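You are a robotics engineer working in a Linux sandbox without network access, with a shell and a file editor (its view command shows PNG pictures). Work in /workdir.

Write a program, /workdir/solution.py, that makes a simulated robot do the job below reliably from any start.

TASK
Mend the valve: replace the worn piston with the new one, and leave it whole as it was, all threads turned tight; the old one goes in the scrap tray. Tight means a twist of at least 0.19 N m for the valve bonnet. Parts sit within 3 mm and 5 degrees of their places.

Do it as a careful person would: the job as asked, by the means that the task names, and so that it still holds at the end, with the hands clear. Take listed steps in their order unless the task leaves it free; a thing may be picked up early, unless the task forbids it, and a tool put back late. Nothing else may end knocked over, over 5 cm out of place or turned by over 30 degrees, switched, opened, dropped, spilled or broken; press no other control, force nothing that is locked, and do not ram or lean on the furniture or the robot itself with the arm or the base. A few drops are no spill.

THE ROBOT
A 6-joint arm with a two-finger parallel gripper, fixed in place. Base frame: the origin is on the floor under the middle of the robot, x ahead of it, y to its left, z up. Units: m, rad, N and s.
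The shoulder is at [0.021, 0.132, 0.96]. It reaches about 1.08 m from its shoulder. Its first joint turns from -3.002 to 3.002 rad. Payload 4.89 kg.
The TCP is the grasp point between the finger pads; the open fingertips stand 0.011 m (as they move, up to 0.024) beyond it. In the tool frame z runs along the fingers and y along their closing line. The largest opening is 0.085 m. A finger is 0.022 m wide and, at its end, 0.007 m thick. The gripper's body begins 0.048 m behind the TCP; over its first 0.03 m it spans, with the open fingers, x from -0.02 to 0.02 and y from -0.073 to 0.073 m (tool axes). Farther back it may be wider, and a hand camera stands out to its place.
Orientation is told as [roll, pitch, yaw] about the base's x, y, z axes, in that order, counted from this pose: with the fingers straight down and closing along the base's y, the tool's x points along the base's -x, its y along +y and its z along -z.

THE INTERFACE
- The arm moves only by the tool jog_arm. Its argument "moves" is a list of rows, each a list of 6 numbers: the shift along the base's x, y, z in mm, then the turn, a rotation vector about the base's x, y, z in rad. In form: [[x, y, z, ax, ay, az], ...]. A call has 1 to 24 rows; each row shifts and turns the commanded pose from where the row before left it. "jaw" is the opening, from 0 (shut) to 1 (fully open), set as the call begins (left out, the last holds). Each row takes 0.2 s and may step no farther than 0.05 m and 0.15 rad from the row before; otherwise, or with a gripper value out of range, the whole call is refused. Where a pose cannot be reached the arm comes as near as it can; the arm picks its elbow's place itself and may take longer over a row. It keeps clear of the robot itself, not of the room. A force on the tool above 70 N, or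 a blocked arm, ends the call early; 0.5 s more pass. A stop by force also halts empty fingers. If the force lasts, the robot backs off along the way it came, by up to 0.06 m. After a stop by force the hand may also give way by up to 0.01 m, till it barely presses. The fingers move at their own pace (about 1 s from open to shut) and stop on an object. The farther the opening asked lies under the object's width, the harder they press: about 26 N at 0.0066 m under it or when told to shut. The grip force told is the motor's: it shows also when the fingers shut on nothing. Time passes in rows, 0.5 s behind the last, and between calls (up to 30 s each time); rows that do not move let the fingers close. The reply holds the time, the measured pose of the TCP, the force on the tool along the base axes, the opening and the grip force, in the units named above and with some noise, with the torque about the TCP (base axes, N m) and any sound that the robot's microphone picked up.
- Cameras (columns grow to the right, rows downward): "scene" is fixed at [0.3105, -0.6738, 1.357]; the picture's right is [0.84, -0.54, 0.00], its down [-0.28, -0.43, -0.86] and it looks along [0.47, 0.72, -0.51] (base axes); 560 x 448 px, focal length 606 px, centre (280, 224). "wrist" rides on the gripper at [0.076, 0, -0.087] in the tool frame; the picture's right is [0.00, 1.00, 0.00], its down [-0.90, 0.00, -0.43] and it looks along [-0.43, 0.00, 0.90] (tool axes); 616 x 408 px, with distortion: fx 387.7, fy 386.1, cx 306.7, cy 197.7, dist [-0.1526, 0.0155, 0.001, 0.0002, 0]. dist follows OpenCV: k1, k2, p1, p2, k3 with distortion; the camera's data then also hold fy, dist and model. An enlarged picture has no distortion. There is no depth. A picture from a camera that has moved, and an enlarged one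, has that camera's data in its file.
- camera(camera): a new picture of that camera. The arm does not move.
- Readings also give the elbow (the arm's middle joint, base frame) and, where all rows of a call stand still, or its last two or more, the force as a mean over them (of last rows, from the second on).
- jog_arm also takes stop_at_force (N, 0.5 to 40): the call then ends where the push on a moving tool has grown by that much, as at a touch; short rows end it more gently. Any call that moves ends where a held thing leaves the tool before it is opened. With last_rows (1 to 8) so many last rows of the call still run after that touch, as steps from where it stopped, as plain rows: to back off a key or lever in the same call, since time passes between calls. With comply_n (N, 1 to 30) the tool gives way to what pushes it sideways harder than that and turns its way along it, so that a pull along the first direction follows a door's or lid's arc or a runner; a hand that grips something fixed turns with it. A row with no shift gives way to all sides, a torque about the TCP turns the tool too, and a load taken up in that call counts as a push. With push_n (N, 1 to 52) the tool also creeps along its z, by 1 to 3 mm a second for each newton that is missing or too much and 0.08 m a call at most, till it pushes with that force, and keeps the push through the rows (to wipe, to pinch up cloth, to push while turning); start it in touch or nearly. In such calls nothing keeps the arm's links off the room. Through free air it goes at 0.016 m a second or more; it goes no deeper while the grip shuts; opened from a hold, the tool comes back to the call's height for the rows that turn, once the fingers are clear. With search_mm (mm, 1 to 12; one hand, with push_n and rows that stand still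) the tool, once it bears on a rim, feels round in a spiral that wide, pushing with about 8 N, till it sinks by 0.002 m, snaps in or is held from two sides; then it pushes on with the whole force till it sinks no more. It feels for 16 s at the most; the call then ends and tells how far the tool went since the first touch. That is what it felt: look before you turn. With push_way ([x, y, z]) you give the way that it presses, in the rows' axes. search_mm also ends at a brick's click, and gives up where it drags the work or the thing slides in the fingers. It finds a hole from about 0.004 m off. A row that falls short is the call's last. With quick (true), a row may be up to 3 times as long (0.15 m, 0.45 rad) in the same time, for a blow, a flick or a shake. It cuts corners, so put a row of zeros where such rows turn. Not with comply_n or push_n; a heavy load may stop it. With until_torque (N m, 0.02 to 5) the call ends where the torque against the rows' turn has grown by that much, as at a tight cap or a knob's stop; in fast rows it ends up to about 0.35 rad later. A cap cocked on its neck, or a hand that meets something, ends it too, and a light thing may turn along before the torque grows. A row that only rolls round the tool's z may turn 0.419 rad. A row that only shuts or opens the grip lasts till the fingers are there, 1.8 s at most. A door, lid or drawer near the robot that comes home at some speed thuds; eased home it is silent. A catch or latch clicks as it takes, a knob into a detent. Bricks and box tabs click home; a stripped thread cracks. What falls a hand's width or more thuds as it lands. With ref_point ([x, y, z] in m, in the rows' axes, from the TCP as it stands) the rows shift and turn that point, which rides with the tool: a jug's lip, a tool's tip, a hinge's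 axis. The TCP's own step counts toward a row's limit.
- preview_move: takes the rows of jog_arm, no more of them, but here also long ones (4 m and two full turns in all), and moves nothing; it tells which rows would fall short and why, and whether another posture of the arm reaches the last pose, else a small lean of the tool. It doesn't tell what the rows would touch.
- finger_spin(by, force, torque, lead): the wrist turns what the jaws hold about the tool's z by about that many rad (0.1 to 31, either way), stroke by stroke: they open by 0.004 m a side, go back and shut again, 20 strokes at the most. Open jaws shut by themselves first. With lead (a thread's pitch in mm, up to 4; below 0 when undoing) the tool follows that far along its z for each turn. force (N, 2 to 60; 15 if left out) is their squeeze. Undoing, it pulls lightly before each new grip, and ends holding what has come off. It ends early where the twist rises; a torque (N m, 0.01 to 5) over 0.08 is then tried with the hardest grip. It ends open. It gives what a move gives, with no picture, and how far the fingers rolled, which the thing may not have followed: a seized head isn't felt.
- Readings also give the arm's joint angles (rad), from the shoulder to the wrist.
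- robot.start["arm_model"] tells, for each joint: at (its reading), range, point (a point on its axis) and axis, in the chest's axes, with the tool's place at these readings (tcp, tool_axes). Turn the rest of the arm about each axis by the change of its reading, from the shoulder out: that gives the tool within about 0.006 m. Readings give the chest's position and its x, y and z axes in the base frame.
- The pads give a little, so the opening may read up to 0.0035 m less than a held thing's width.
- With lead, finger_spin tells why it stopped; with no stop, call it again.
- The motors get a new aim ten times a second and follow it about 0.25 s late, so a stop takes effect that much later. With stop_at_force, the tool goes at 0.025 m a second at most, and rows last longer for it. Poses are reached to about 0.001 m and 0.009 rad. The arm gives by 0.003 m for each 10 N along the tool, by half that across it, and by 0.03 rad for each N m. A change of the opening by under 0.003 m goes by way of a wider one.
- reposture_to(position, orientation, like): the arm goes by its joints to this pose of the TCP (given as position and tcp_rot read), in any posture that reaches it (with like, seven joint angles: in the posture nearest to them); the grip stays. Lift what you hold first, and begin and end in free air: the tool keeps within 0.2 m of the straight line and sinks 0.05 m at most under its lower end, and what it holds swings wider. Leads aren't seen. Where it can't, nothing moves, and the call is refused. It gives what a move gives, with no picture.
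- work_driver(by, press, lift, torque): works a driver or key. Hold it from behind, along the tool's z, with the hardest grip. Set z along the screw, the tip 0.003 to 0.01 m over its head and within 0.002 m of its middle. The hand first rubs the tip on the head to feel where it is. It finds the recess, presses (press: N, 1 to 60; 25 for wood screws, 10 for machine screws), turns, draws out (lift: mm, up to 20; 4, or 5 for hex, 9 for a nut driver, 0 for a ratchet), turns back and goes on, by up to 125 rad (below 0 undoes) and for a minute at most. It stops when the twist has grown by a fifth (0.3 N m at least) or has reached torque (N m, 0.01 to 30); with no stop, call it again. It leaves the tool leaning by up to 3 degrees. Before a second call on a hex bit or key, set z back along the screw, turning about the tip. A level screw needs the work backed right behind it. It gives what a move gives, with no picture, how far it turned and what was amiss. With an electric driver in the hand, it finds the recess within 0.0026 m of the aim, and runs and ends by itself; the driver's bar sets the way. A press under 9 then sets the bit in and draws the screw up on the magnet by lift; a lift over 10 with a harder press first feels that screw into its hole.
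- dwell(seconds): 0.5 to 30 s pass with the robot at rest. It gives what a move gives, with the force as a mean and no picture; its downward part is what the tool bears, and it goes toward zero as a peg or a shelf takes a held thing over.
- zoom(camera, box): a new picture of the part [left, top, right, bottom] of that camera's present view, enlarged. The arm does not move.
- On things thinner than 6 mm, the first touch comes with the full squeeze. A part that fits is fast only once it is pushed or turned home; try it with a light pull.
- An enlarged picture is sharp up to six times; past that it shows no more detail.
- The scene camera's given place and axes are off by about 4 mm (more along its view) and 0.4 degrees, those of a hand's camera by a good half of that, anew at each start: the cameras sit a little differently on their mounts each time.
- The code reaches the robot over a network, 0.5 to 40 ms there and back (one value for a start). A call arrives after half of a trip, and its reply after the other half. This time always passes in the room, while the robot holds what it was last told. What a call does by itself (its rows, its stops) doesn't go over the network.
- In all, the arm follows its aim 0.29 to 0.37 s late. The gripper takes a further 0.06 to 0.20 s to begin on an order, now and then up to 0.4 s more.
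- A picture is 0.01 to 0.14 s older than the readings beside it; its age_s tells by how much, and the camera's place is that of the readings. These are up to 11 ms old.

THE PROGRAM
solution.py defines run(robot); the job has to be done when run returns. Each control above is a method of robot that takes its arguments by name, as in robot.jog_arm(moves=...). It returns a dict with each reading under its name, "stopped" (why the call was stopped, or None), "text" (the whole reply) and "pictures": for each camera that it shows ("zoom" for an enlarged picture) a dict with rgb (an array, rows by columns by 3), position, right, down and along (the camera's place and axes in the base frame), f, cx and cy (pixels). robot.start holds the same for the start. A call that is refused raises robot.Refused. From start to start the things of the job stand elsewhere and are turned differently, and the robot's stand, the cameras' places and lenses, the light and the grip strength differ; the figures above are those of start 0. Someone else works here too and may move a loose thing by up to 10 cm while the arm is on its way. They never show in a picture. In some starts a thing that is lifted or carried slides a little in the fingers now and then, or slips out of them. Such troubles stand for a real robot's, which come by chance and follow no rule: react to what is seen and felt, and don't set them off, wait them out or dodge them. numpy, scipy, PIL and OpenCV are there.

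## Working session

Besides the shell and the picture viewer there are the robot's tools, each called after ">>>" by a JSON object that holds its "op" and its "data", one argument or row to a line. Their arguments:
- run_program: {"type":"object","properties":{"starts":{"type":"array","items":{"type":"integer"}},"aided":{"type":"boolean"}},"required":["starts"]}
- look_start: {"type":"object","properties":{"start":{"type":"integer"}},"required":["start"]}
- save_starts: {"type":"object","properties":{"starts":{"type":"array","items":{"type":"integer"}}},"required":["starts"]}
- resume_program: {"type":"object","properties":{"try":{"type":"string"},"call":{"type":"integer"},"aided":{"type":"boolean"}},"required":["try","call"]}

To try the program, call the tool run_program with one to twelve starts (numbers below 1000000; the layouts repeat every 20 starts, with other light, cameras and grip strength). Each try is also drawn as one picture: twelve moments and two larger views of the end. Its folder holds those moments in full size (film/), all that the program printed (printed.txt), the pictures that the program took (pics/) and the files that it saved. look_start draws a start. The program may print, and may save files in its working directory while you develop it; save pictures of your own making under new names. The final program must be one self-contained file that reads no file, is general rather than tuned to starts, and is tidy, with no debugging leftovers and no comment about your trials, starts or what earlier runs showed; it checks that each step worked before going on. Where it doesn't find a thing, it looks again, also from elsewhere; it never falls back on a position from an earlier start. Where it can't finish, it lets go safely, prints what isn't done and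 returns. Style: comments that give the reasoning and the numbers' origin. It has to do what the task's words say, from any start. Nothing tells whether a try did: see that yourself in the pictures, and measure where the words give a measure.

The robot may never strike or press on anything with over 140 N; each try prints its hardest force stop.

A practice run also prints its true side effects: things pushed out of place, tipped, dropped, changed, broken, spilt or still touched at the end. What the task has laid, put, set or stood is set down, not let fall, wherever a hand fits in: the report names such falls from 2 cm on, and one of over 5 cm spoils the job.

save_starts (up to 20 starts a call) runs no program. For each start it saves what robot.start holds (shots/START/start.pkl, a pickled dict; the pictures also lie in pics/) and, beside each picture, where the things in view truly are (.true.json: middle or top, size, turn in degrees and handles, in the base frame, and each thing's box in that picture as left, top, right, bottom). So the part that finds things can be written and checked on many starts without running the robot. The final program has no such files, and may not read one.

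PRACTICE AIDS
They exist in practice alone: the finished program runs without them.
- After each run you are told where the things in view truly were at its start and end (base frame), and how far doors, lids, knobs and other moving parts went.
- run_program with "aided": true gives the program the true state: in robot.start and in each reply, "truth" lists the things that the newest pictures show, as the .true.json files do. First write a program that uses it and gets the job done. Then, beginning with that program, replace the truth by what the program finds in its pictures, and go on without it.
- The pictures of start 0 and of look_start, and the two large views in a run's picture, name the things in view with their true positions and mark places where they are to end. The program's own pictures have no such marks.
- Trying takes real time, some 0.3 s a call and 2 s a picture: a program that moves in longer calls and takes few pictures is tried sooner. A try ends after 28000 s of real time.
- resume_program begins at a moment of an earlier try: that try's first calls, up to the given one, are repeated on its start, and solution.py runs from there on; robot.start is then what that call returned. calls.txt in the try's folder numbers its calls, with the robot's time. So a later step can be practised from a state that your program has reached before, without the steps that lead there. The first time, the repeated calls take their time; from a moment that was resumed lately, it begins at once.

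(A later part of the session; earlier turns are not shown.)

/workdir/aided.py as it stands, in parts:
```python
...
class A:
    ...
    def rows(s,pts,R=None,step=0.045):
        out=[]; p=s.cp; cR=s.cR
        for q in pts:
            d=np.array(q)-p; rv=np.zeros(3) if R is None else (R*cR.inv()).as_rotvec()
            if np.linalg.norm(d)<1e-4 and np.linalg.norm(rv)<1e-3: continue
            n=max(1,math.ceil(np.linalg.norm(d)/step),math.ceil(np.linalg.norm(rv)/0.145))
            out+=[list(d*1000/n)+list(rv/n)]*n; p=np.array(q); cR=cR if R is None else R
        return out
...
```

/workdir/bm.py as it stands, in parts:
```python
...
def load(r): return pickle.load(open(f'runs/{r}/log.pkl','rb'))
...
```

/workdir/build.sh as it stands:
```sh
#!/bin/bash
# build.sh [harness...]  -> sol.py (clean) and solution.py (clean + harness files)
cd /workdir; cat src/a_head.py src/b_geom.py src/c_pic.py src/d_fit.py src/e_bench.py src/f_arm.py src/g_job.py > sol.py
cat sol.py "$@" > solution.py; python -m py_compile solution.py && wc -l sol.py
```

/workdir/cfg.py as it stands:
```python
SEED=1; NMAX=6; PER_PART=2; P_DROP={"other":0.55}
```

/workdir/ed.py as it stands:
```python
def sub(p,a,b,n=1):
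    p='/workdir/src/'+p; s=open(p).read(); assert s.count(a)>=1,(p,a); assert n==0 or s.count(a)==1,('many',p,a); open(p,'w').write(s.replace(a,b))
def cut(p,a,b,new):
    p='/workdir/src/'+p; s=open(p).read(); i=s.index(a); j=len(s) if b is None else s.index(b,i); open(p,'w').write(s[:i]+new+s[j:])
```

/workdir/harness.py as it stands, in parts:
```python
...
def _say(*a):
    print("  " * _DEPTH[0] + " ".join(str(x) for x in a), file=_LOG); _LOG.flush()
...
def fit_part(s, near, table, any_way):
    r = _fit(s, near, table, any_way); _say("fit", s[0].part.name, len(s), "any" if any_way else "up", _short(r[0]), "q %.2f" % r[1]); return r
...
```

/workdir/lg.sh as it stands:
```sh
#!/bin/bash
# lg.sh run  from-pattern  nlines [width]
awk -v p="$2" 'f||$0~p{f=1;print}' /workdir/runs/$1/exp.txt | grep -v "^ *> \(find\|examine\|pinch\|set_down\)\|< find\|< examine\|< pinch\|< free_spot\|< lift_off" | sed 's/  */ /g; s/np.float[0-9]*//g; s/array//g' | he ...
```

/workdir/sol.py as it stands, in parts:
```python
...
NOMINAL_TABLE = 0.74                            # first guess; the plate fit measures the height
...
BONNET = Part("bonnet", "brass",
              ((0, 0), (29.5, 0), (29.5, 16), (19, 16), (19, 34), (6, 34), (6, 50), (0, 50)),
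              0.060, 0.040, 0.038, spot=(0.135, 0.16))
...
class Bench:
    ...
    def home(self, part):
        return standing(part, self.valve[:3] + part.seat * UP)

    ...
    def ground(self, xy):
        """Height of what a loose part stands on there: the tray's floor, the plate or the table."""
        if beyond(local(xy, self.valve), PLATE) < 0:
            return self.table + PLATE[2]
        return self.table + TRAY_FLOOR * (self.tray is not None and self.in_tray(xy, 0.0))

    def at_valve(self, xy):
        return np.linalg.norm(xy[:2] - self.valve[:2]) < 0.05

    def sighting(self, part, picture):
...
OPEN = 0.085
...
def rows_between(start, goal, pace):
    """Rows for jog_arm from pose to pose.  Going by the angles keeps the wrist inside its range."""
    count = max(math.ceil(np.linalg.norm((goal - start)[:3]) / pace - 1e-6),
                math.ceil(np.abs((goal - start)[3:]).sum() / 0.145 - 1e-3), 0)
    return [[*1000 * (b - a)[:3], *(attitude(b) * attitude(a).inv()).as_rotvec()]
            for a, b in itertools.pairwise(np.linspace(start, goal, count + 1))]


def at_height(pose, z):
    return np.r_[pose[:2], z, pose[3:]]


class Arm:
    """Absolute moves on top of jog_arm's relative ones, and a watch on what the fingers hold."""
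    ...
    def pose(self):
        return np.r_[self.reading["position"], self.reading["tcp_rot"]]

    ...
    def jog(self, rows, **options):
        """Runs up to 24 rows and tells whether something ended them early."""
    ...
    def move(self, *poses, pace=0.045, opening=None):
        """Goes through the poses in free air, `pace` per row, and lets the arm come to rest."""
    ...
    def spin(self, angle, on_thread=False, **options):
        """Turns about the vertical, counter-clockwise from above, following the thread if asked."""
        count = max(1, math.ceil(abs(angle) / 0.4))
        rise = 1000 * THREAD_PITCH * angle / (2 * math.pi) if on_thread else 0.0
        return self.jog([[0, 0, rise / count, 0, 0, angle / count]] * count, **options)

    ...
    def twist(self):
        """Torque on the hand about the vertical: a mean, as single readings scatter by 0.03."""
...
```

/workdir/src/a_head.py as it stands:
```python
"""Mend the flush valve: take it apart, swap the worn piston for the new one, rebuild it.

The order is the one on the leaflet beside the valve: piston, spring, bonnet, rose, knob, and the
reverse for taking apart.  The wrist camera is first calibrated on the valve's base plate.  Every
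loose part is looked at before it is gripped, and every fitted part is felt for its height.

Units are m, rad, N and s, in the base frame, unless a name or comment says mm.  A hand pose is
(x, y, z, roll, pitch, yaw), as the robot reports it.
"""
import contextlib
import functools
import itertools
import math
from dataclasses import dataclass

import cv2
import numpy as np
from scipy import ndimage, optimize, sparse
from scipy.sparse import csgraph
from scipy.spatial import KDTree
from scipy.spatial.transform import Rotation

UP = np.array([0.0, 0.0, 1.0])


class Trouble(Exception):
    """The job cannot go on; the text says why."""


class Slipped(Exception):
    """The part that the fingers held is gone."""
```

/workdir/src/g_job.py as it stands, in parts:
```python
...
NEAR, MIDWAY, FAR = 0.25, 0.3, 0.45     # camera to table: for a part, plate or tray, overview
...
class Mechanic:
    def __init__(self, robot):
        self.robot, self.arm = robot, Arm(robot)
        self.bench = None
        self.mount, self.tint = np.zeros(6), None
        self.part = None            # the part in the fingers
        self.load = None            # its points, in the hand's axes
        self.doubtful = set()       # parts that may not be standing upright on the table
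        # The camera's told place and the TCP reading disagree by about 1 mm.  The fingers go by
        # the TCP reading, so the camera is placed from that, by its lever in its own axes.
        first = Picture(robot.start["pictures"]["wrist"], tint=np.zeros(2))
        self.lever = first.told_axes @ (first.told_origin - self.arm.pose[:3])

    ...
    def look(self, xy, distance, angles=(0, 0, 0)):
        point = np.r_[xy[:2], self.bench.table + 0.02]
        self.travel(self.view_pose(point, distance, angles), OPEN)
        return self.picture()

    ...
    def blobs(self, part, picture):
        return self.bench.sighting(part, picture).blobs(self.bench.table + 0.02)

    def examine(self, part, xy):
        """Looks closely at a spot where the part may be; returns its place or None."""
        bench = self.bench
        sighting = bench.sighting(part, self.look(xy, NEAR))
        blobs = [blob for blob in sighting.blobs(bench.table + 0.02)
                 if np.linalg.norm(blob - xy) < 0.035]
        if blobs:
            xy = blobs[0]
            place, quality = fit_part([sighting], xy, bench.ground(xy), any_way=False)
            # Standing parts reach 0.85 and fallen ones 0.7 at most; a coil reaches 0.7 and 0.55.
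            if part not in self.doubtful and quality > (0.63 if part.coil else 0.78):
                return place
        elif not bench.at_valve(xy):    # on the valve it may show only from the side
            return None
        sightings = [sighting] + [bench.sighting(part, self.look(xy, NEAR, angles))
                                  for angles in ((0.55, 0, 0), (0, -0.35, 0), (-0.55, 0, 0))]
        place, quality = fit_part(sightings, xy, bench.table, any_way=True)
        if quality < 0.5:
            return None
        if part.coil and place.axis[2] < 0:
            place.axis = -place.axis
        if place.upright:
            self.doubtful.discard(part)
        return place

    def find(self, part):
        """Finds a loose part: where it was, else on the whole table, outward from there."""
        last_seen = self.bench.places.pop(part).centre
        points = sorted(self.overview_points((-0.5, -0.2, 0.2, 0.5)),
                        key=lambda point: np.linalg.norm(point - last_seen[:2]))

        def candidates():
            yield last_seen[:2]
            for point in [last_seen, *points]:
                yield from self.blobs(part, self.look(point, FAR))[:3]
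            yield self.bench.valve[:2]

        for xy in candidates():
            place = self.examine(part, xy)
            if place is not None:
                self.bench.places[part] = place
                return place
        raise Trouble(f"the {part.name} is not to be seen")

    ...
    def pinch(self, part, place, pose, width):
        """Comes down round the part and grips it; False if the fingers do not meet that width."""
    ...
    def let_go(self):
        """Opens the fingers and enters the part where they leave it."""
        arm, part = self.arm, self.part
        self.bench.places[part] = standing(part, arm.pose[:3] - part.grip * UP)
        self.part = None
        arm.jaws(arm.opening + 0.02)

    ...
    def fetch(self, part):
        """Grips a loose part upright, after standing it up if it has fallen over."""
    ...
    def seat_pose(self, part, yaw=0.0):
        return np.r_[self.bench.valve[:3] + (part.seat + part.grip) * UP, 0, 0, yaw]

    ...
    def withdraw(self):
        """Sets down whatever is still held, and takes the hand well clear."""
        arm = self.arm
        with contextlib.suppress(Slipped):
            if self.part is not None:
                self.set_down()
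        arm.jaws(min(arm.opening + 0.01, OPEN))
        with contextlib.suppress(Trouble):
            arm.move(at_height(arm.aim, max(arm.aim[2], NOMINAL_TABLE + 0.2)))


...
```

>>> {"op": "run_program", "data": {
  "starts": [100,101,102,103,104,105,106,107,108,109,110,111],
  "aided": true
}}

```text
start 100: the program ran to its end; ended at 535 s after 349 calls; force stops 0; side effects: none; picture: runs/016_start100/film.png
truly, at the start (base frame, m): new piston middle [0.694, -0.01, 0.771], turned 69.0 degrees; chrome rose middle [0.79, 0.1, 0.821], turned -90.0 degrees; push knob middle [0.79, 0.1, 0.848], turned -90.0 degrees; scrap top [0.782, -0.239, 0.744], turned -145.0 degrees
truly, at the end (base frame, m): chrome rose middle [0.789, 0.1, 0.821], turned -90.0 degrees; push knob middle [0.79, 0.1, 0.848], turned -119.0 degrees; worn piston middle [0.754, -0.251, 0.775], turned -90.0 degrees; scrap top [0.782, -0.239, 0.744], turned -145.0 degrees; scrap tray middle [0.782, -0.239, 0.757], turned -145.0 degrees
The valve is mended.
robot time 535.4 real 696 pics 44

start 101: the program ran to its end; ended at 496 s after 342 calls; force stops 0; side effects: none; picture: runs/016_start101/film.png
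truly, at the start (base frame, m): new piston middle [0.73, -0.154, 0.771], turned 53.0 degrees; chrome rose middle [0.84, 0.0, 0.821], turned -90.0 degrees; push knob middle [0.84, 0.0, 0.848], turned -90.0 degrees; scrap top [0.906, -0.233, 0.744], turned -79.0 degrees
truly, at the end (base frame, m): chrome rose middle [0.84, -0.001, 0.821], turned -90.0 degrees; push knob middle [0.84, 0.0, 0.848], turned -90.0 degrees; worn piston middle [0.889, -0.212, 0.775], turned -90.0 degrees; scrap top [0.906, -0.233, 0.744], turned -79.0 degrees; scrap tray middle [0.906, -0.233, 0.757], turned -79.0 degrees; valve leaflet middle [1.138, -0.066, 0.873], turned -87.0 degrees
The valve is mended.
robot time 496.4 real 679 pics 43

start 102: the program ran to its end; ended at 571 s after 389 calls; force stops 0; side effects: none; picture: runs/016_start102/film.png
truly, at the start (base frame, m): new piston middle [0.619, -0.257, 0.771], turned -77.0 degrees; chrome rose middle [0.79, -0.1, 0.821], turned -90.0 degrees; push knob middle [0.79, -0.1, 0.848], turned -90.0 degrees; scrap top [0.799, -0.346, 0.744], turned -92.0 degrees
truly, at the end (base frame, m): chrome rose middle [0.79, -0.1, 0.821], turned -86.0 degrees; push knob middle [0.79, -0.1, 0.848], turned -89.0 degrees; worn piston middle [0.798, -0.317, 0.775], turned -90.0 degrees; scrap top [0.799, -0.346, 0.744], turned -92.0 degrees; scrap tray middle [0.799, -0.346, 0.757], turned -92.0 degrees; valve leaflet middle [1.02, -0.148, 0.873], turned -89.0 degrees
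the bonnet slipped
The valve is mended.
robot time 571.0 real 796 pics 43

start 103: the program ran to its end; ended at 507 s after 344 calls; force stops 0; side effects: none; picture: runs/016_start103/film.png
truly, at the start (base frame, m): new piston middle [0.55, -0.158, 0.771], turned 104.0 degrees; chrome rose middle [0.74, -0.05, 0.821], turned -90.0 degrees; push knob middle [0.74, -0.05, 0.848], turned -90.0 degrees; scrap top [0.703, -0.313, 0.744], turned -55.0 degrees; valve leaflet middle [0.952, -0.033, 0.873], turned -102.0 degrees
truly, at the end (base frame, m): chrome rose middle [0.74, -0.049, 0.821], turned -90.0 degrees; push knob middle [0.74, -0.05, 0.848], turned -90.0 degrees; worn piston middle [0.682, -0.296, 0.775], turned -90.0 degrees; scrap top [0.703, -0.313, 0.744], turned -55.0 degrees; scrap tray middle [0.703, -0.313, 0.757], turned -55.0 degrees; valve leaflet middle [0.952, -0.033, 0.873], turned -102.0 degrees
The valve is mended.
robot time 506.6 real 632 pics 38

start 104: the program ran to its end; ended at 641 s after 424 calls; force stops 0; side effects: none; picture: runs/016_start104/film.png
truly, at the start (base frame, m): new piston middle [0.593, -0.254, 0.771], turned 83.0 degrees; chrome rose middle [0.74, -0.05, 0.821], turned -90.0 degrees; push knob middle [0.74, -0.05, 0.848], turned -90.0 degrees; scrap top [0.792, -0.329, 0.744], turned 91.0 degrees
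truly, at the end (base frame, m): chrome rose middle [0.741, -0.05, 0.821], turned -90.0 degrees; worn piston middle [0.786, -0.3, 0.775], turned -87.0 degrees; scrap top [0.792, -0.329, 0.744], turned 91.0 degrees; scrap tray middle [0.792, -0.329, 0.757], turned 91.0 degrees; valve leaflet middle [1.064, -0.033, 0.873], turned -91.0 degrees
the worn piston slipped
The valve is mended.
robot time 641.0 real 870 pics 59

start 105: the program ran to its end; ended at 758 s after 481 calls; force stops 0; side effects: none; picture: runs/016_start105/film.png
truly, at the start (base frame, m): new piston middle [0.623, -0.25, 0.771], turned 89.0 degrees; chrome rose middle [0.74, 0.05, 0.821], turned -90.0 degrees; push knob middle [0.74, 0.05, 0.848], turned -90.0 degrees; scrap top [0.747, -0.2, 0.744], turned -72.0 degrees
truly, at the end (base frame, m): chrome rose middle [0.741, 0.05, 0.821], turned -90.0 degrees; push knob middle [0.74, 0.05, 0.848], turned -90.0 degrees; worn piston middle [0.731, -0.173, 0.775], turned -90.0 degrees; scrap top [0.747, -0.2, 0.744], turned -72.0 degrees; scrap tray middle [0.747, -0.2, 0.757], turned -72.0 degrees; valve leaflet middle [1.034, -0.041, 0.873], turned -98.0 degrees
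the rose slipped
the rose slipped
The valve is mended.
robot time 757.7 real 962 pics 65

start 106: the program ran to its end; ended at 590 s after 385 calls; force stops 0; side effects: none; picture: runs/016_start106/film.png
truly, at the start (base frame, m): new piston middle [0.781, -0.023, 0.771], turned -118.0 degrees; chrome rose middle [0.89, 0.05, 0.821], turned -90.0 degrees; push knob middle [0.89, 0.05, 0.848], turned -90.0 degrees; scrap top [0.853, -0.173, 0.744], turned -96.0 degrees; scrap tray middle [0.853, -0.173, 0.757], turned -96.0 degrees
truly, at the end (base frame, m): chrome rose middle [0.89, 0.05, 0.821], turned -91.0 degrees; push knob middle [0.89, 0.05, 0.848], turned -89.0 degrees; worn piston middle [0.843, -0.147, 0.775], turned -90.0 degrees; scrap top [0.853, -0.173, 0.744], turned -96.0 degrees; scrap tray middle [0.853, -0.173, 0.757], turned -96.0 degrees; valve leaflet middle [1.14, 0.152, 0.873], turned -84.0 degrees
the rose slipped
The valve is mended.
robot time 589.7 real 915 pics 49

start 107: the program ran to its end; ended at 577 s after 378 calls; force stops 0; side effects: none; picture: runs/016_start107/film.png
truly, at the start (base frame, m): new piston middle [0.677, -0.068, 0.771], turned -36.0 degrees; chrome rose middle [0.79, -0.1, 0.821], turned -90.0 degrees; push knob middle [0.79, -0.1, 0.848], turned -90.0 degrees; scrap top [0.896, -0.342, 0.744], turned -77.0 degrees
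truly, at the end (base frame, m): chrome rose middle [0.79, -0.1, 0.821], turned -86.0 degrees; worn piston middle [0.879, -0.322, 0.775], turned -90.0 degrees; scrap top [0.896, -0.342, 0.744], turned -77.0 degrees; scrap tray middle [0.896, -0.342, 0.757], turned -77.0 degrees; valve leaflet middle [1.027, 0.007, 0.873], turned -108.0 degrees
the rose slipped
The valve is mended.
robot time 577.4 real 808 pics 48

start 108: the program ran to its end; ended at 516 s after 345 calls; force stops 0; side effects: none; picture: runs/016_start108/film.png
truly, at the start (base frame, m): new piston middle [0.674, -0.188, 0.771], turned 99.0 degrees; chrome rose middle [0.74, 0.0, 0.821], turned -90.0 degrees; push knob middle [0.74, 0.0, 0.848], turned -90.0 degrees; scrap top [0.772, -0.311, 0.744], turned -93.0 degrees; scrap tray middle [0.772, -0.311, 0.757], turned -93.0 degrees
truly, at the end (base frame, m): chrome rose middle [0.74, 0.0, 0.821], turned -89.0 degrees; push knob middle [0.74, 0.0, 0.848], turned -90.0 degrees; worn piston middle [0.765, -0.284, 0.775], turned -90.0 degrees; scrap top [0.772, -0.311, 0.744], turned -93.0 degrees; scrap tray middle [0.772, -0.311, 0.757], turned -93.0 degrees; valve leaflet middle [1.022, -0.061, 0.873], turned -87.0 degrees
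The valve is mended.
robot time 516.3 real 645 pics 43

start 109: the program ran to its end; ended at 568 s after 375 calls; force stops 0; side effects: none; picture: runs/016_start109/film.png
truly, at the start (base frame, m): new piston middle [0.659, -0.201, 0.771], turned -56.0 degrees; chrome rose middle [0.84, -0.05, 0.821], turned -90.0 degrees; push knob middle [0.84, -0.05, 0.848], turned -90.0 degrees; scrap top [0.854, -0.364, 0.744], turned -79.0 degrees
truly, at the end (base frame, m): chrome rose middle [0.841, -0.05, 0.821], turned -90.0 degrees; worn piston middle [0.841, -0.341, 0.775], turned -90.0 degrees; scrap top [0.854, -0.364, 0.744], turned -79.0 degrees; scrap tray middle [0.854, -0.364, 0.757], turned -79.0 degrees
The valve is mended.
robot time 568.1 real 764 pics 44

start 110: the program ran to its end; ended at 505 s after 335 calls; force stops 0; side effects: none; picture: runs/016_start110/film.png
truly, at the start (base frame, m): new piston middle [0.523, -0.107, 0.771], turned -158.0 degrees; chrome rose middle [0.69, 0.0, 0.821], turned -90.0 degrees; push knob middle [0.69, 0.0, 0.848], turned -90.0 degrees; scrap top [0.644, -0.262, 0.744], turned 128.0 degrees; scrap tray middle [0.644, -0.262, 0.757], turned 128.0 degrees
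truly, at the end (base frame, m): chrome rose middle [0.691, 0.0, 0.821], turned -93.0 degrees; push knob middle [0.69, 0.0, 0.848], turned -90.0 degrees; worn piston middle [0.619, -0.25, 0.775], turned -90.0 degrees; scrap top [0.644, -0.262, 0.744], turned 128.0 degrees; scrap tray middle [0.644, -0.262, 0.757], turned 128.0 degrees; valve leaflet middle [0.916, -0.027, 0.873], turned -93.0 degrees
The valve is mended.
robot time 504.6 real 702 pics 38

start 111: the program ran to its end; ended at 700 s after 455 calls; force stops 0; side effects: none; picture: runs/016_start111/film.png
truly, at the start (base frame, m): new piston middle [0.698, -0.111, 0.771], turned 175.0 degrees; chrome rose middle [0.79, 0.05, 0.821], turned -90.0 degrees; push knob middle [0.79, 0.05, 0.848], turned -90.0 degrees; scrap top [0.87, -0.251, 0.744], turned 40.0 degrees
truly, at the end (base frame, m): chrome rose middle [0.791, 0.05, 0.821], turned -90.0 degrees; push knob middle [0.79, 0.05, 0.848], turned -109.0 degrees; worn piston middle [0.843, -0.263, 0.775], turned -86.0 degrees; scrap top [0.871, -0.25, 0.744], turned 40.0 degrees; scrap tray middle [0.871, -0.25, 0.757], turned 40.0 degrees
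the knob slipped
the rose slipped
The valve is mended.
robot time 699.5 real 995 pics 63
```

```bash
cd /workdir; ./lg.sh 016_start109 "> scrap" 300 150 | grep -v "^ pic\|HELD\|shut_on\|twist" | head -70
```

```text
> scrap 
 spot (([ 0.855 , -0.365 , -1.3614]), (0.9010887))
 > lift_off worn piston
 < feel 0.8377 8 = False | t219.9 p[ 0.8401 -0.0511 0.8373 0. 0.001 0. ] o0.0402 F[0.6, -0.5, 0.1] Tz0.01
 < feel 0.8848 25 = False | t227.6 p[ 0.8394 -0.0498 0.8843 -0.005 -0.005 0. ] o0.0162 F[-0.1, -0.5, -0.8] Tz0.0
 > lay_in_tray 
 < carry [ 0.84 -0.34 0. 0. 0. 0. ] = None | t234.6 p[ 0.8415 -0.342 0.8589 -0.003 -0.002 0. ] o0.0162 F[-0.4, 0.3, 0.1] Tz-0.01
 < feel 0.7917 3 = True | t238.8 p[ 0.8414 -0.3409 0.8153 -0.003 -0.003 0. ] o0.0162 F[0.7, 0.7, 0.6] Tz0.02
 spot (([ 0.85 , -0.365 , -1.3614]), (0.8963737))
 > lift_off worn piston
 fit worn piston 1 up P([ 0.8413 -0.3411 0.7757] tilt 0 head 0) q 0.87
 TRUE worn piston err mm [ 0.3 -0.1 0.7] tilt 0 yaw -90.0
> put_on new piston
 > fetch new piston
 fit new piston 1 up P([ 0.6582 -0.2008 0.7717] tilt 0 head 0) q 0.90
 TRUE new piston err mm [-0.8 0.2 0.7] tilt 0 yaw -56.0
 < feel 0.8117 8 = False | t263.4 p[ 0.6589 -0.1995 0.8127 0.004 0.003 0.002 ] o0.0394 F[0.2, -0.6, 0.3] Tz0.03
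 > insert 
 < carry [ 0.8401 -0.0502 0.8377 0. 0. 0. ] = None | t271.6 p[ 0.8413 -0.0521 0.8946 -0.004 -0.002 0. ] o0.0162 F[0.1, 0.2, -1.1] Tz0.03
 < feel 0.8327 5 = True | t279.0 p[ 0.841 -0.0508 0.8378 0.002 0.003 0. ] o0.0162 F[-0.4, 0.1, 0.5] Tz-0.01
 < insert = True | t279.0 p[ 0.841 -0.0508 0.8378 0.002 0.003 0. ] o0.0162 F[-0.4, 0.1, 0.5] Tz-0.01
 > is_seated new piston
 < feel 0.8466 5 = True | t288.6 p[ 0.8399 -0.0499 0.8519 -0.003 -0.003 0. ] o0.0001 F[-0.2, -0.3, 1.0] Tz-0.01
 < is_seated = True | t289.9 p[ 0.8405 -0.0505 0.8818 -0.003 -0.003 0. ] o0.0001 F[-0.1, 0.5, 1.1] Tz-0.02
> put_on spring
 > fetch spring
 fit spring 1 up P([0.7173 0.0187 0.7537] tilt 0 head 0) q 0.69
 TRUE spring err mm [ 0.3 -0.3 0.7] tilt 0 yaw -90.0
 < feel 0.7777 8 = False | t303.0 p[ 0.7171 0.0192 0.7777 0. -0.002 0. ] o0.0501 F[-0.2, 0.1, -0.1] Tz0.01
 > insert 
 < carry [ 0.8401 -0.0502 0.8377 0. 0. 0. ] = None | t309.8 p[ 0.842 -0.0523 0.8761 0. -0.004 0. ] o0.0252 F[0.3, 0.5, -0.5] Tz0.01
 < feel 0.8327 5 = True | t315.1 p[ 0.841 -0.0502 0.8382 -0.005 0.004 0. ] o0.0252 F[-0.1, 0.0, 0.0] Tz0.01
 < insert = True | t315.1 p[ 0.841 -0.0502 0.8382 -0.005 0.004 0. ] o0.0252 F[-0.1, 0.0, 0.0] Tz0.01
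 > is_seated spring
 < feel 0.8445 5 = True | t324.9 p[ 0.8404 -0.0506 0.8499 0.005 0.005 0. ] o0.0218 F[0.5, 0.2, 0.8] Tz0.03
 < is_seated = True | t326.1 p[ 0.8405 -0.0494 0.8787 0.007 0.003 0. ] o0.0213 F[-0.4, -0.5, 0.8] Tz0.02
> put_on bonnet
 > fetch bonnet
 fit bonnet 1 up P([0.7077 0.1092 0.7657] tilt 0 head 0) q 0.94
 TRUE bonnet err mm [-0.3 0.2 0.7] tilt 0 yaw -127.0
 < feel 0.7807 8 = False | t339.9 p[ 0.7102 0.1087 0.7814 -0.003 0.002 0. ] o0.0622 F[-0.5, -0.1, 0.0] Tz0.01
 fit bonnet 1 up P([0.7714 0.1327 0.7657] tilt 0 head 0) q 0.95
 fit bonnet 4 any P([0.7723 0.1328 0.7634] tilt 1 head 16) q 0.92
 TRUE bonnet err mm [ 1.3 -0.2 -1.6] tilt 0 yaw -122.0
 < feel 0.7784 8 = False | t395.6 p[ 0.7724 0.1333 0.7779 0.004 -0.004 -0.004 ] o0.0622 F[0.1, -0.2, 0.9] Tz-0.02
 > insert 
 < carry [ 0.8401 -0.0502 0.8407 0. 0. 0. ] = None | t403.7 p[ 0.8415 -0.0511 0.8814 -0.001 0. 0.002 ] o0.038 F[-0.3, 0.3, -2.4] Tz0.02
 < feel 0.8417 5 = True | t409.3 p[ 0.8409 -0.0506 0.8466 0. 0. 0.003 ] o0.038 F[1.3, 3.0, -1.4] Tz-0.03
 < insert = True | t409.3 p[ 0.8409 -0.0506 0.8466 0. 0. 0.003 ] o0.038 F[1.3, 3.0, -1.4] Tz-0.03
 > screw_tight 
 !! ['stopped in row 10: the torque grew by the amount asked; the commanded pose is now the measured one'] | t452.2 p[ 0.8405 -0.0505 0.8427 0.004 0. 
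 < screw_tight = True | t462.6 p[ 0.8403 -0.0506 0.8426 0.003 0. -0.703 ] o0.0377 F[4.2, -2.5, -0.2] Tz0.33
 > is_seated bonnet
 < feel 0.8686 5 = True | t473.8 p[ 0.8402 -0.0494 0.8741 0.009 0.004 -0.007 ] o0.0002 F[0.4, -0.3, 0.4] Tz0.03
 < is_seated = True | t475.1 p[ 0.8398 -0.0495 0.9031 0.007 0.004 -0.007 ] o0.0002 F[-0.6, -0.1, -0.2] Tz0.01
> put_on rose
 > fetch rose
 fit rose 1 up P([0.7077 0.2289 0.7552] tilt 0 head 0) q 0.93
 TRUE rose err mm [ 0.7 -0.1 1.2] tilt 0 yaw -90.0
 < feel 0.7807 8 = False | t486.4 p[0.7077 0.228 0.7805 0. 0.002 0.002 ] o0.0738 F[-0.1, -0.3, 0.3] Tz-0.01
 > insert 
 < carry [ 0.8401 -0.0502 0.8467 0. 0. 0. ] = None | t498.4 p[ 0.8377 -0.0502 0.8938 -0.003 0.007 0.026 ] o0.0498 F[-0.4, 1.0, -1.6] Tz0.0
 < feel 0.8417 5 = True | t504.6 p[ 0.8414 -0.0503 0.8472 -0.002 -0.005 0. ] o0.0498 F[-0.1, -0.6, 0.0] Tz0.02
 < insert = True | t504.6 p[ 0.8414 -0.0503 0.8472 -0.002 -0.005 0. ] o0.0498 F[-0.1, -0.6, 0.0] Tz0.02
 > is_seated rose
 < feel 0.8518 5 = True | t514.1 p[ 0.8411 -0.0496 0.8578 0.002 0.002 -0.007 ] o0.0399 F[0.5, 0.4, 1.2] Tz-0.01
 < is_seated = True | t515.4 p[ 0.8402 -0.0493 0.8877 0.004 0.002 -0.007 ] o0.0399 F[0.0, -0.3, -0.2] Tz-0.03
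> put_on knob
 > fetch knob
 fit knob 1 up P([0.8218 0.1695 0.7527] tilt 0 head 0) q 0.89
```

View /workdir/runs/016_start109/film.png

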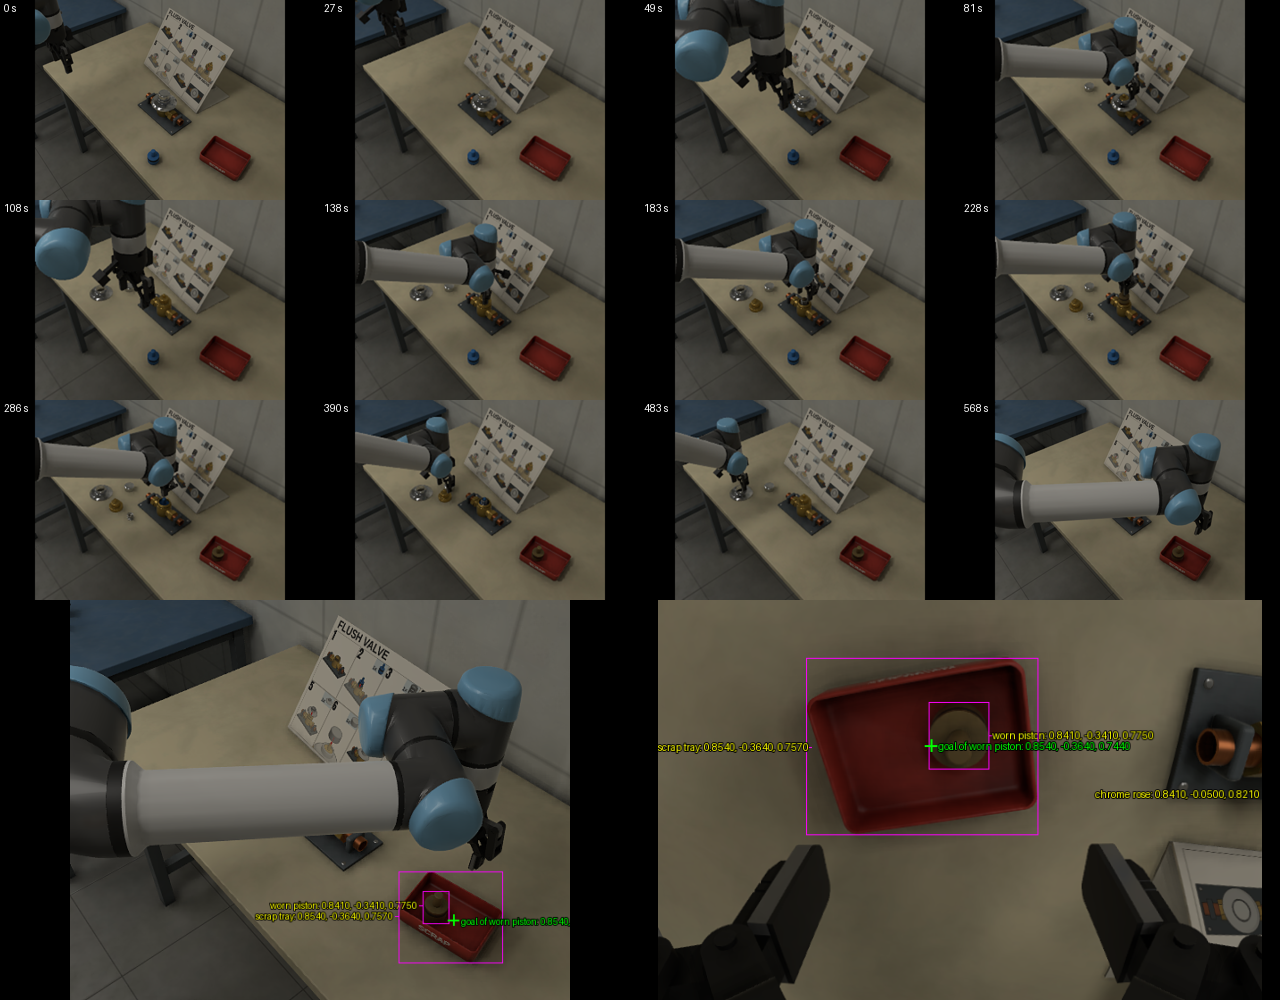

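```bash
cd /workdir && python - <<'E'
from ed import *
cut('g_job.py','''        if blobs:
            xy = blobs[0]''','''    def find(self, part):''','''        if not blobs and not bench.at_valve(xy):    # on the valve it may show only from the side
            return None
        xy = blobs[0] if blobs else xy
        plain, quality = fit_part([sighting], xy, bench.ground(xy), any_way=False)
        # Standing parts reach 0.85 and fallen ones 0.7 at most; a coil reaches 0.7 and 0.55.
        if part not in self.doubtful and quality > (0.63 if part.coil else 0.78):
            return plain
        sightings = [sighting] + [bench.sighting(part, self.look(xy, NEAR, angles))
                                  for angles in ((0.55, 0, 0), (0, -0.35, 0), (-0.55, 0, 0))]
        place, quality = fit_part(sightings, xy, bench.table, any_way=True)
        if quality < 0.5:
            return None
        if part.coil and place.axis[2] < 0:
            place.axis = -place.axis
        if place.upright and math.dist(place.centre, plain.centre) < 0.004:
            self.doubtful.discard(part)
            return plain            # the more exact of the two, as its height is given
        return place

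''')
sub('g_job.py','''            arm.move(at_height(arm.aim, max(arm.aim[2], NOMINAL_TABLE + 0.2)))
''','''            top = max(arm.aim[2], self.rest[2])
            arm.move(at_height(arm.aim, top), at_height(self.rest, top))
''')
sub('g_job.py','''        self.bench = None
''','''        self.rest = self.arm.pose   # well clear of the table and all that is on it
        self.bench = None
''')
sub('g_job.py','and takes the hand well clear."""','and takes the hand back to where it began."""')
E
cat > brk.py <<'E'
_put = Mechanic.put_on
def _put2(self, part):
    _put(self, part)
    if part is BONNET:
        arm = self.arm
        self.robot.dwell(seconds=20)
        self.pinch(part, self.bench.home(part), self.seat_pose(part), part.width)
        rest = arm.twist(); out = []
        for k in range(14):
            arm.spin(0.015); out.append(round(float(rest - arm.twist()), 2))
        print("breakaway", out, "grip", arm.reading["grasp_force"])
        self.let_go(); raise Trouble("experiment over")
Mechanic.put_on = _put2
E
./build.sh harness.py brk.py; python - <<'E'
import pickle
print([pickle.load(open(f'/workdir/shots/{k}/start.pkl','rb'))['position'] for k in (0,1,2,3,9,17)])
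E
grep -h "screw_tight =" runs/016_*/exp.txt | awk '{print $NF}' | xargs; for d in runs/016_*; do grep "twist" $d/exp.txt | awk '{printf "%.2f ", $4} END{print ""}'; done
```

```text
1449 sol.py
[[0.4273, 0.2483, 1.0445], [0.5997, -0.2065, 1.0865], [0.4086, -0.4444, 1.0986], [0.529, 0.1846, 1.1111], [0.3955, -0.3382, 1.0098], [0.5419, 0.1423, 1.0658]]
Tz0.36 Tz0.41 Tz0.42 Tz0.41 Tz0.34 Tz0.36 Tz0.28 Tz0.34 Tz0.33 Tz0.33 Tz0.27 Tz0.44
0.01 0.36 
-0.01 0.31 0.46 
0.02 0.16 0.25 0.25 0.21 0.31 0.33 0.39 
0.00 0.31 0.41 
0.02 0.20 0.24 0.26 0.35 
0.00 0.28 0.32 0.34 
-0.02 0.33 
-0.00 0.34 
-0.01 0.34 
-0.01 0.21 0.25 0.32 
-0.00 0.32 0.33 
-0.01 0.45 
```

>>> {"op": "run_program", "data": {
  "starts": [0,5,103,110],
  "aided": true
}}

```text
start 0: the program ran to its end; ended at 539 s after 367 calls; force stops 0; side effects: none; picture: runs/017_start0/film.png
truly, at the start (base frame, m): new piston middle [0.694, -0.01, 0.771], turned 69.0 degrees; chrome rose middle [0.79, 0.1, 0.821], turned -90.0 degrees; push knob middle [0.79, 0.1, 0.848], turned -90.0 degrees; scrap top [0.782, -0.239, 0.744], turned -145.0 degrees
truly, at the end (base frame, m): chrome rose middle [0.654, 0.381, 0.754], turned -90.0 degrees; valve bonnet middle [0.79, 0.1, 0.825], turned -127.0 degrees; push knob middle [0.77, 0.32, 0.752], turned -90.0 degrees; worn piston middle [0.755, -0.248, 0.775], turned -90.0 degrees; scrap top [0.782, -0.239, 0.744], turned -145.0 degrees
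breakaway [0.34, 0.33, 0.34, 0.35, 0.34, 0.33, 0.32, 0.35, 0.33, 0.33, 0.31, 0.29, 0.29, 0.29] grip 25.8
Stopped: experiment over.  Not done: fit the bonnet, fit the rose, fit the knob, check the tray.
robot time 539.3 real 626 pics 32

start 5: the program ran to its end; ended at 535 s after 368 calls; force stops 0; side effects: none; picture: runs/017_start5/film.png
truly, at the start (base frame, m): new piston middle [0.623, -0.25, 0.771], turned 89.0 degrees; chrome rose middle [0.74, 0.05, 0.821], turned -90.0 degrees; push knob middle [0.74, 0.05, 0.848], turned -90.0 degrees; scrap top [0.747, -0.2, 0.744], turned -72.0 degrees
truly, at the end (base frame, m): chrome rose middle [0.603, 0.332, 0.754], turned -89.0 degrees; valve bonnet middle [0.74, 0.05, 0.825], turned -122.0 degrees; push knob middle [0.719, 0.272, 0.752], turned -90.0 degrees; worn piston middle [0.73, -0.172, 0.775], turned -90.0 degrees; scrap top [0.747, -0.2, 0.744], turned -72.0 degrees
breakaway [0.24, 0.31, 0.28, 0.26, 0.27, 0.28, 0.31, 0.24, 0.28, 0.26, 0.32, 0.35, 0.35, 0.33] grip 41.4
Stopped: experiment over.  Not done: fit the bonnet, fit the rose, fit the knob, check the tray.
robot time 535.2 real 632 pics 38

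start 103: the program ran to its end; ended at 515 s after 360 calls; force stops 0; side effects: none; picture: runs/017_start103/film.png
truly, at the start (base frame, m): new piston middle [0.55, -0.158, 0.771], turned 104.0 degrees; chrome rose middle [0.74, -0.05, 0.821], turned -90.0 degrees; push knob middle [0.74, -0.05, 0.848], turned -90.0 degrees; scrap top [0.703, -0.313, 0.744], turned -55.0 degrees; valve leaflet middle [0.952, -0.033, 0.873], turned -102.0 degrees
truly, at the end (base frame, m): chrome rose middle [0.604, 0.232, 0.754], turned -90.0 degrees; valve bonnet middle [0.74, -0.05, 0.825], turned -127.0 degrees; push knob middle [0.719, 0.171, 0.752], turned -90.0 degrees; worn piston middle [0.684, -0.293, 0.775], turned -90.0 degrees; scrap top [0.703, -0.313, 0.744], turned -55.0 degrees
breakaway [0.31, 0.3, 0.31, 0.31, 0.3, 0.3, 0.31, 0.31, 0.33, 0.32, 0.28, 0.27, 0.27, 0.24] grip 29.9
Stopped: experiment over.  Not done: fit the bonnet, fit the rose, fit the knob, check the tray.
robot time 515.3 real 623 pics 32

start 110: the program ran to its end; ended at 539 s after 354 calls; force stops 0; side effects: none; picture: runs/017_start110/film.png
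truly, at the start (base frame, m): new piston middle [0.523, -0.107, 0.771], turned -158.0 degrees; chrome rose middle [0.69, 0.0, 0.821], turned -90.0 degrees; push knob middle [0.69, 0.0, 0.848], turned -90.0 degrees; scrap top [0.644, -0.262, 0.744], turned 128.0 degrees; scrap tray middle [0.644, -0.262, 0.757], turned 128.0 degrees
truly, at the end (base frame, m): valve bonnet middle [0.69, 0.0, 0.825], turned -124.0 degrees; push knob middle [0.67, 0.22, 0.752], turned -90.0 degrees; worn piston middle [0.62, -0.25, 0.775], turned -90.0 degrees; scrap top [0.644, -0.262, 0.744], turned 128.0 degrees; scrap tray middle [0.644, -0.262, 0.757], turned 128.0 degrees
breakaway [0.34, 0.34, 0.36, 0.34, 0.34, 0.33, 0.29, 0.29, 0.3, 0.29, 0.26, 0.26, 0.25, 0.22] grip 31.3
Stopped: experiment over.  Not done: fit the bonnet, fit the rose, fit the knob, check the tray.
robot time 539.1 real 636 pics 38
```

```bash
cd /workdir && cat > solution.py <<'E'
def run(robot):
    robot.jog_arm(moves=[[0]*6], jaw=0.0)
    r = robot.jog_arm(moves=[[0]*6]*3)
    open("g.txt","w").write(str(r["grasp_force"])+"\n")
E
grep -rn "grasp_force" --include=*.txt runs | head -3 | cut -c1-200
```

```text
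runs/002_start0/printed.txt:1:{'stopped': None, 'text': 't: 0.0\nposition: [0.4273, 0.2483, 1.0445]\ntcp_rot: [0.0, 0.0, 0.0]\nft_force: [0.1, -0.2, 0.4]\nwrist_torque: [-0.04, 0.01, -0.02]\nopening: 
```

>>> {"op": "run_program", "data": {
  "starts": [0,1,2,3,4,6,7,8,9,10,11,12],
  "aided": true
}}

```text
start 0: the program ran to its end; ended at 3 s after 2 calls; force stops 0; side effects: none; picture: runs/018_start0/film.png
truly, at the start (base frame, m): new piston middle [0.694, -0.01, 0.771], turned 69.0 degrees; chrome rose middle [0.79, 0.1, 0.821], turned -90.0 degrees; push knob middle [0.79, 0.1, 0.848], turned -90.0 degrees; scrap top [0.782, -0.239, 0.744], turned -145.0 degrees
truly, at the end (base frame, m): new piston middle [0.694, -0.01, 0.771], turned 69.0 degrees; chrome rose middle [0.79, 0.1, 0.821], turned -90.0 degrees; push knob middle [0.79, 0.1, 0.848], turned -90.0 degrees; scrap top [0.782, -0.239, 0.744], turned -145.0 degrees

start 1: the program ran to its end; ended at 3 s after 2 calls; force stops 0; side effects: none; picture: runs/018_start1/film.png
truly, at the start (base frame, m): new piston middle [0.73, -0.154, 0.771], turned 53.0 degrees; chrome rose middle [0.84, 0.0, 0.821], turned -90.0 degrees; push knob middle [0.84, 0.0, 0.848], turned -90.0 degrees; scrap top [0.906, -0.233, 0.744], turned -79.0 degrees
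truly, at the end (base frame, m): new piston middle [0.73, -0.154, 0.771], turned 53.0 degrees; chrome rose middle [0.84, 0.0, 0.821], turned -90.0 degrees; push knob middle [0.84, 0.0, 0.848], turned -90.0 degrees; scrap top [0.906, -0.233, 0.744], turned -79.0 degrees

start 2: the program ran to its end; ended at 3 s after 2 calls; force stops 0; side effects: none; picture: runs/018_start2/film.png
truly, at the start (base frame, m): new piston middle [0.619, -0.257, 0.771], turned -77.0 degrees; chrome rose middle [0.79, -0.1, 0.821], turned -90.0 degrees; push knob middle [0.79, -0.1, 0.848], turned -90.0 degrees; scrap top [0.799, -0.346, 0.744], turned -92.0 degrees
truly, at the end (base frame, m): new piston middle [0.619, -0.257, 0.771], turned -77.0 degrees; chrome rose middle [0.79, -0.1, 0.821], turned -90.0 degrees; push knob middle [0.79, -0.1, 0.848], turned -90.0 degrees; scrap top [0.799, -0.346, 0.744], turned -92.0 degrees

start 3: the program ran to its end; ended at 3 s after 2 calls; force stops 0; side effects: none; picture: runs/018_start3/film.png
truly, at the start (base frame, m): new piston middle [0.55, -0.158, 0.771], turned 104.0 degrees; chrome rose middle [0.74, -0.05, 0.821], turned -90.0 degrees; push knob middle [0.74, -0.05, 0.848], turned -90.0 degrees; scrap top [0.703, -0.313, 0.744], turned -55.0 degrees
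truly, at the end (base frame, m): new piston middle [0.55, -0.158, 0.771], turned 104.0 degrees; chrome rose middle [0.74, -0.05, 0.821], turned -90.0 degrees; push knob middle [0.74, -0.05, 0.848], turned -90.0 degrees; scrap top [0.703, -0.313, 0.744], turned -55.0 degrees

start 4: the program ran to its end; ended at 3 s after 2 calls; force stops 0; side effects: none; picture: runs/018_start4/film.png
truly, at the start (base frame, m): new piston middle [0.593, -0.254, 0.771], turned 83.0 degrees; chrome rose middle [0.74, -0.05, 0.821], turned -90.0 degrees; push knob middle [0.74, -0.05, 0.848], turned -90.0 degrees; scrap top [0.792, -0.329, 0.744], turned 91.0 degrees
truly, at the end (base frame, m): new piston middle [0.593, -0.254, 0.771], turned 83.0 degrees; chrome rose middle [0.74, -0.05, 0.821], turned -90.0 degrees; push knob middle [0.74, -0.05, 0.848], turned -90.0 degrees; scrap top [0.792, -0.329, 0.744], turned 91.0 degrees

start 6: the program ran to its end; ended at 3 s after 2 calls; force stops 0; side effects: none; picture: runs/018_start6/film.png
truly, at the start (base frame, m): new piston middle [0.781, -0.023, 0.771], turned -118.0 degrees; chrome rose middle [0.89, 0.05, 0.821], turned -90.0 degrees; push knob middle [0.89, 0.05, 0.848], turned -90.0 degrees; scrap top [0.853, -0.173, 0.744], turned -96.0 degrees
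truly, at the end (base frame, m): new piston middle [0.781, -0.023, 0.771], turned -118.0 degrees; chrome rose middle [0.89, 0.05, 0.821], turned -90.0 degrees; push knob middle [0.89, 0.05, 0.848], turned -90.0 degrees; scrap top [0.853, -0.173, 0.744], turned -96.0 degrees

start 7: the program ran to its end; ended at 4 s after 2 calls; force stops 0; side effects: none; picture: runs/018_start7/film.png
truly, at the start (base frame, m): new piston middle [0.677, -0.068, 0.771], turned -36.0 degrees; chrome rose middle [0.79, -0.1, 0.821], turned -90.0 degrees; push knob middle [0.79, -0.1, 0.848], turned -90.0 degrees; scrap top [0.896, -0.342, 0.744], turned -77.0 degrees
truly, at the end (base frame, m): new piston middle [0.677, -0.068, 0.771], turned -36.0 degrees; chrome rose middle [0.79, -0.1, 0.821], turned -90.0 degrees; push knob middle [0.79, -0.1, 0.848], turned -90.0 degrees; scrap top [0.896, -0.342, 0.744], turned -77.0 degrees

start 8: the program ran to its end; ended at 3 s after 2 calls; force stops 0; side effects: none; picture: runs/018_start8/film.png
truly, at the start (base frame, m): new piston middle [0.674, -0.188, 0.771], turned 99.0 degrees; chrome rose middle [0.74, 0.0, 0.821], turned -90.0 degrees; push knob middle [0.74, 0.0, 0.848], turned -90.0 degrees; scrap top [0.772, -0.311, 0.744], turned -93.0 degrees
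truly, at the end (base frame, m): new piston middle [0.674, -0.188, 0.771], turned 99.0 degrees; chrome rose middle [0.74, 0.0, 0.821], turned -90.0 degrees; push knob middle [0.74, 0.0, 0.848], turned -90.0 degrees; scrap top [0.772, -0.311, 0.744], turned -93.0 degrees

start 9: the program ran to its end; ended at 3 s after 2 calls; force stops 0; side effects: none; picture: runs/018_start9/film.png
truly, at the start (base frame, m): new piston middle [0.659, -0.201, 0.771], turned -56.0 degrees; chrome rose middle [0.84, -0.05, 0.821], turned -90.0 degrees; push knob middle [0.84, -0.05, 0.848], turned -90.0 degrees; scrap top [0.854, -0.364, 0.744], turned -79.0 degrees
truly, at the end (base frame, m): new piston middle [0.659, -0.201, 0.771], turned -56.0 degrees; chrome rose middle [0.84, -0.05, 0.821], turned -90.0 degrees; push knob middle [0.84, -0.05, 0.848], turned -90.0 degrees; scrap top [0.854, -0.364, 0.744], turned -79.0 degrees

start 10: the program ran to its end; ended at 3 s after 2 calls; force stops 0; side effects: none; picture: runs/018_start10/film.png
truly, at the start (base frame, m): new piston middle [0.523, -0.107, 0.771], turned -158.0 degrees; chrome rose middle [0.69, 0.0, 0.821], turned -90.0 degrees; push knob middle [0.69, 0.0, 0.848], turned -90.0 degrees; scrap top [0.644, -0.262, 0.744], turned 128.0 degrees
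truly, at the end (base frame, m): new piston middle [0.523, -0.107, 0.771], turned -158.0 degrees; chrome rose middle [0.69, 0.0, 0.821], turned -90.0 degrees; push knob middle [0.69, 0.0, 0.848], turned -90.0 degrees; scrap top [0.644, -0.262, 0.744], turned 128.0 degrees

start 11: the program ran to its end; ended at 3 s after 2 calls; force stops 0; side effects: none; picture: runs/018_start11/film.png
truly, at the start (base frame, m): new piston middle [0.698, -0.111, 0.771], turned 175.0 degrees; chrome rose middle [0.79, 0.05, 0.821], turned -90.0 degrees; push knob middle [0.79, 0.05, 0.848], turned -90.0 degrees; scrap top [0.87, -0.251, 0.744], turned 40.0 degrees
truly, at the end (base frame, m): new piston middle [0.698, -0.111, 0.771], turned 175.0 degrees; chrome rose middle [0.79, 0.05, 0.821], turned -90.0 degrees; push knob middle [0.79, 0.05, 0.848], turned -90.0 degrees; scrap top [0.87, -0.251, 0.744], turned 40.0 degrees

start 12: the program ran to its end; ended at 3 s after 2 calls; force stops 0; side effects: none; picture: runs/018_start12/film.png
truly, at the start (base frame, m): new piston middle [0.654, -0.058, 0.771], turned 160.0 degrees; chrome rose middle [0.74, 0.1, 0.821], turned -90.0 degrees; push knob middle [0.74, 0.1, 0.848], turned -90.0 degrees; scrap top [0.777, -0.202, 0.744], turned -110.0 degrees; scrap tray middle [0.777, -0.202, 0.757], turned -110.0 degrees
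truly, at the end (base frame, m): new piston middle [0.654, -0.058, 0.771], turned 160.0 degrees; chrome rose middle [0.74, 0.1, 0.821], turned -90.0 degrees; push knob middle [0.74, 0.1, 0.848], turned -90.0 degrees; scrap top [0.777, -0.202, 0.744], turned -110.0 degrees; scrap tray middle [0.777, -0.202, 0.757], turned -110.0 degrees
```

```bash
cd /workdir && ./build.sh harness.py; for d in runs/018_*; do echo -n "${d#runs/018_start}:$(cat $d/g.txt) "; done; echo; sed -n 1,3p runs/016_start100/calls.txt | cut -c1-200
```

```text
1449 sol.py
0:21.0 1:23.7 10:24.8 11:22.9 12:23.0 2:20.6 3:27.0 4:32.1 6:20.2 7:31.9 8:27.3 9:22.8 
1 1.6 s preview_move
2 4.2 s jog_arm
3 4.2 s camera
```

```bash
cd /workdir && cat > inject.py <<'E'
# ---- injected drops (practice only)
_RNG = [None]; _INJ = dict(n=0, seen={}, on=False)
_carry3 = Mechanic.carry
def _carry4(self, goal):
    if _RNG[0] is None: _RNG[0] = np.random.default_rng(int(np.asarray(self.robot.start["pictures"]["scene"]["rgb"]).sum()) + SEED)
    k = _INJ["seen"].get(self.part, 0)
    _INJ["on"] = _INJ["n"] < NMAX and k < PER_PART and _RNG[0].random() < P_DROP.get(self.part.name, P_DROP["other"])
    try: _carry3(self, goal)
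    finally: _INJ["on"] = False
Mechanic.carry = _carry4
_move = Arm.move
def _move2(self, *poses, **k):
    if not (_INJ["on"] and len(poses) > 3): return _move(self, *poses, **k)
    part = _M[0].part; rows = []
    for a, b in itertools.pairwise([self.aim, *poses]): rows += rows_between(a, b, k["pace"])
    z = self.aim[2] + np.cumsum([r[2] for r in rows]) / 1000 - _M[0].bench.table - part.grip
    ok = np.flatnonzero(z > HIGH)
    if not len(ok): return _move(self, *poses, **k)
    _INJ["on"] = False; _INJ["n"] += 1; _INJ["seen"][part] = _INJ["seen"].get(part, 0) + 1
    cut = max(0, int(_RNG[0].choice(ok)) - 1)
    for i in range(0, cut, 24): self.jog(rows[i:min(i + 24, cut)])
    self.hold = None
    self.jog(rows[cut:cut + 2], jaw=min(1.0, (self.opening + 0.012) / OPEN))
    _say("DROP", part.name, "row", cut, "of", len(rows), "V+", np.round(self.pose[:3] - _M[0].bench.valve[:3], 3))
    raise Slipped
Arm.move = _move2
E
echo 'SEED=2; NMAX=6; PER_PART=2; HIGH=0.06; P_DROP={"other":0.0,"knob":0.95,"rose":0.95,"bonnet":0.95}' > cfg.py; ./build.sh harness.py cfg.py inject.py
cat > drops.sh <<'E'
#!/bin/bash
for d in runs/$1_*; do echo "== ${d#runs/}"; grep -h "DROP\|> after_slip\|TRUE\|X fetch.*Trouble\|X find \|> stand_up" $d/exp.txt | awk '/DROP/{d=$0; sub(/^ */,"",d); sub(/row [0-9]* of [0-9]*/,"",d); next} /after_slip/{w=1; if(d=="") d="NATURAL"; next} w&&/TRUE/{t=$0; sub(/.*err mm/,"",t); sub(/yaw.*/,"",t); print d " -> " t; d=""; w=0; next} /stand_up/{print "   su"} /X fetch/{print "   FETCHFAIL"} w&&/X find/{print d " -> LOST"; d=""; w=0}' | sed 's/  */ /g' | cut -c1-120 | awk '{ if($1=="su") printf " su"; else printf "\n%s",$0} END{print ""}' | grep -v '^$'; done
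E
chmod +x drops.sh
```

```text
1449 sol.py
```

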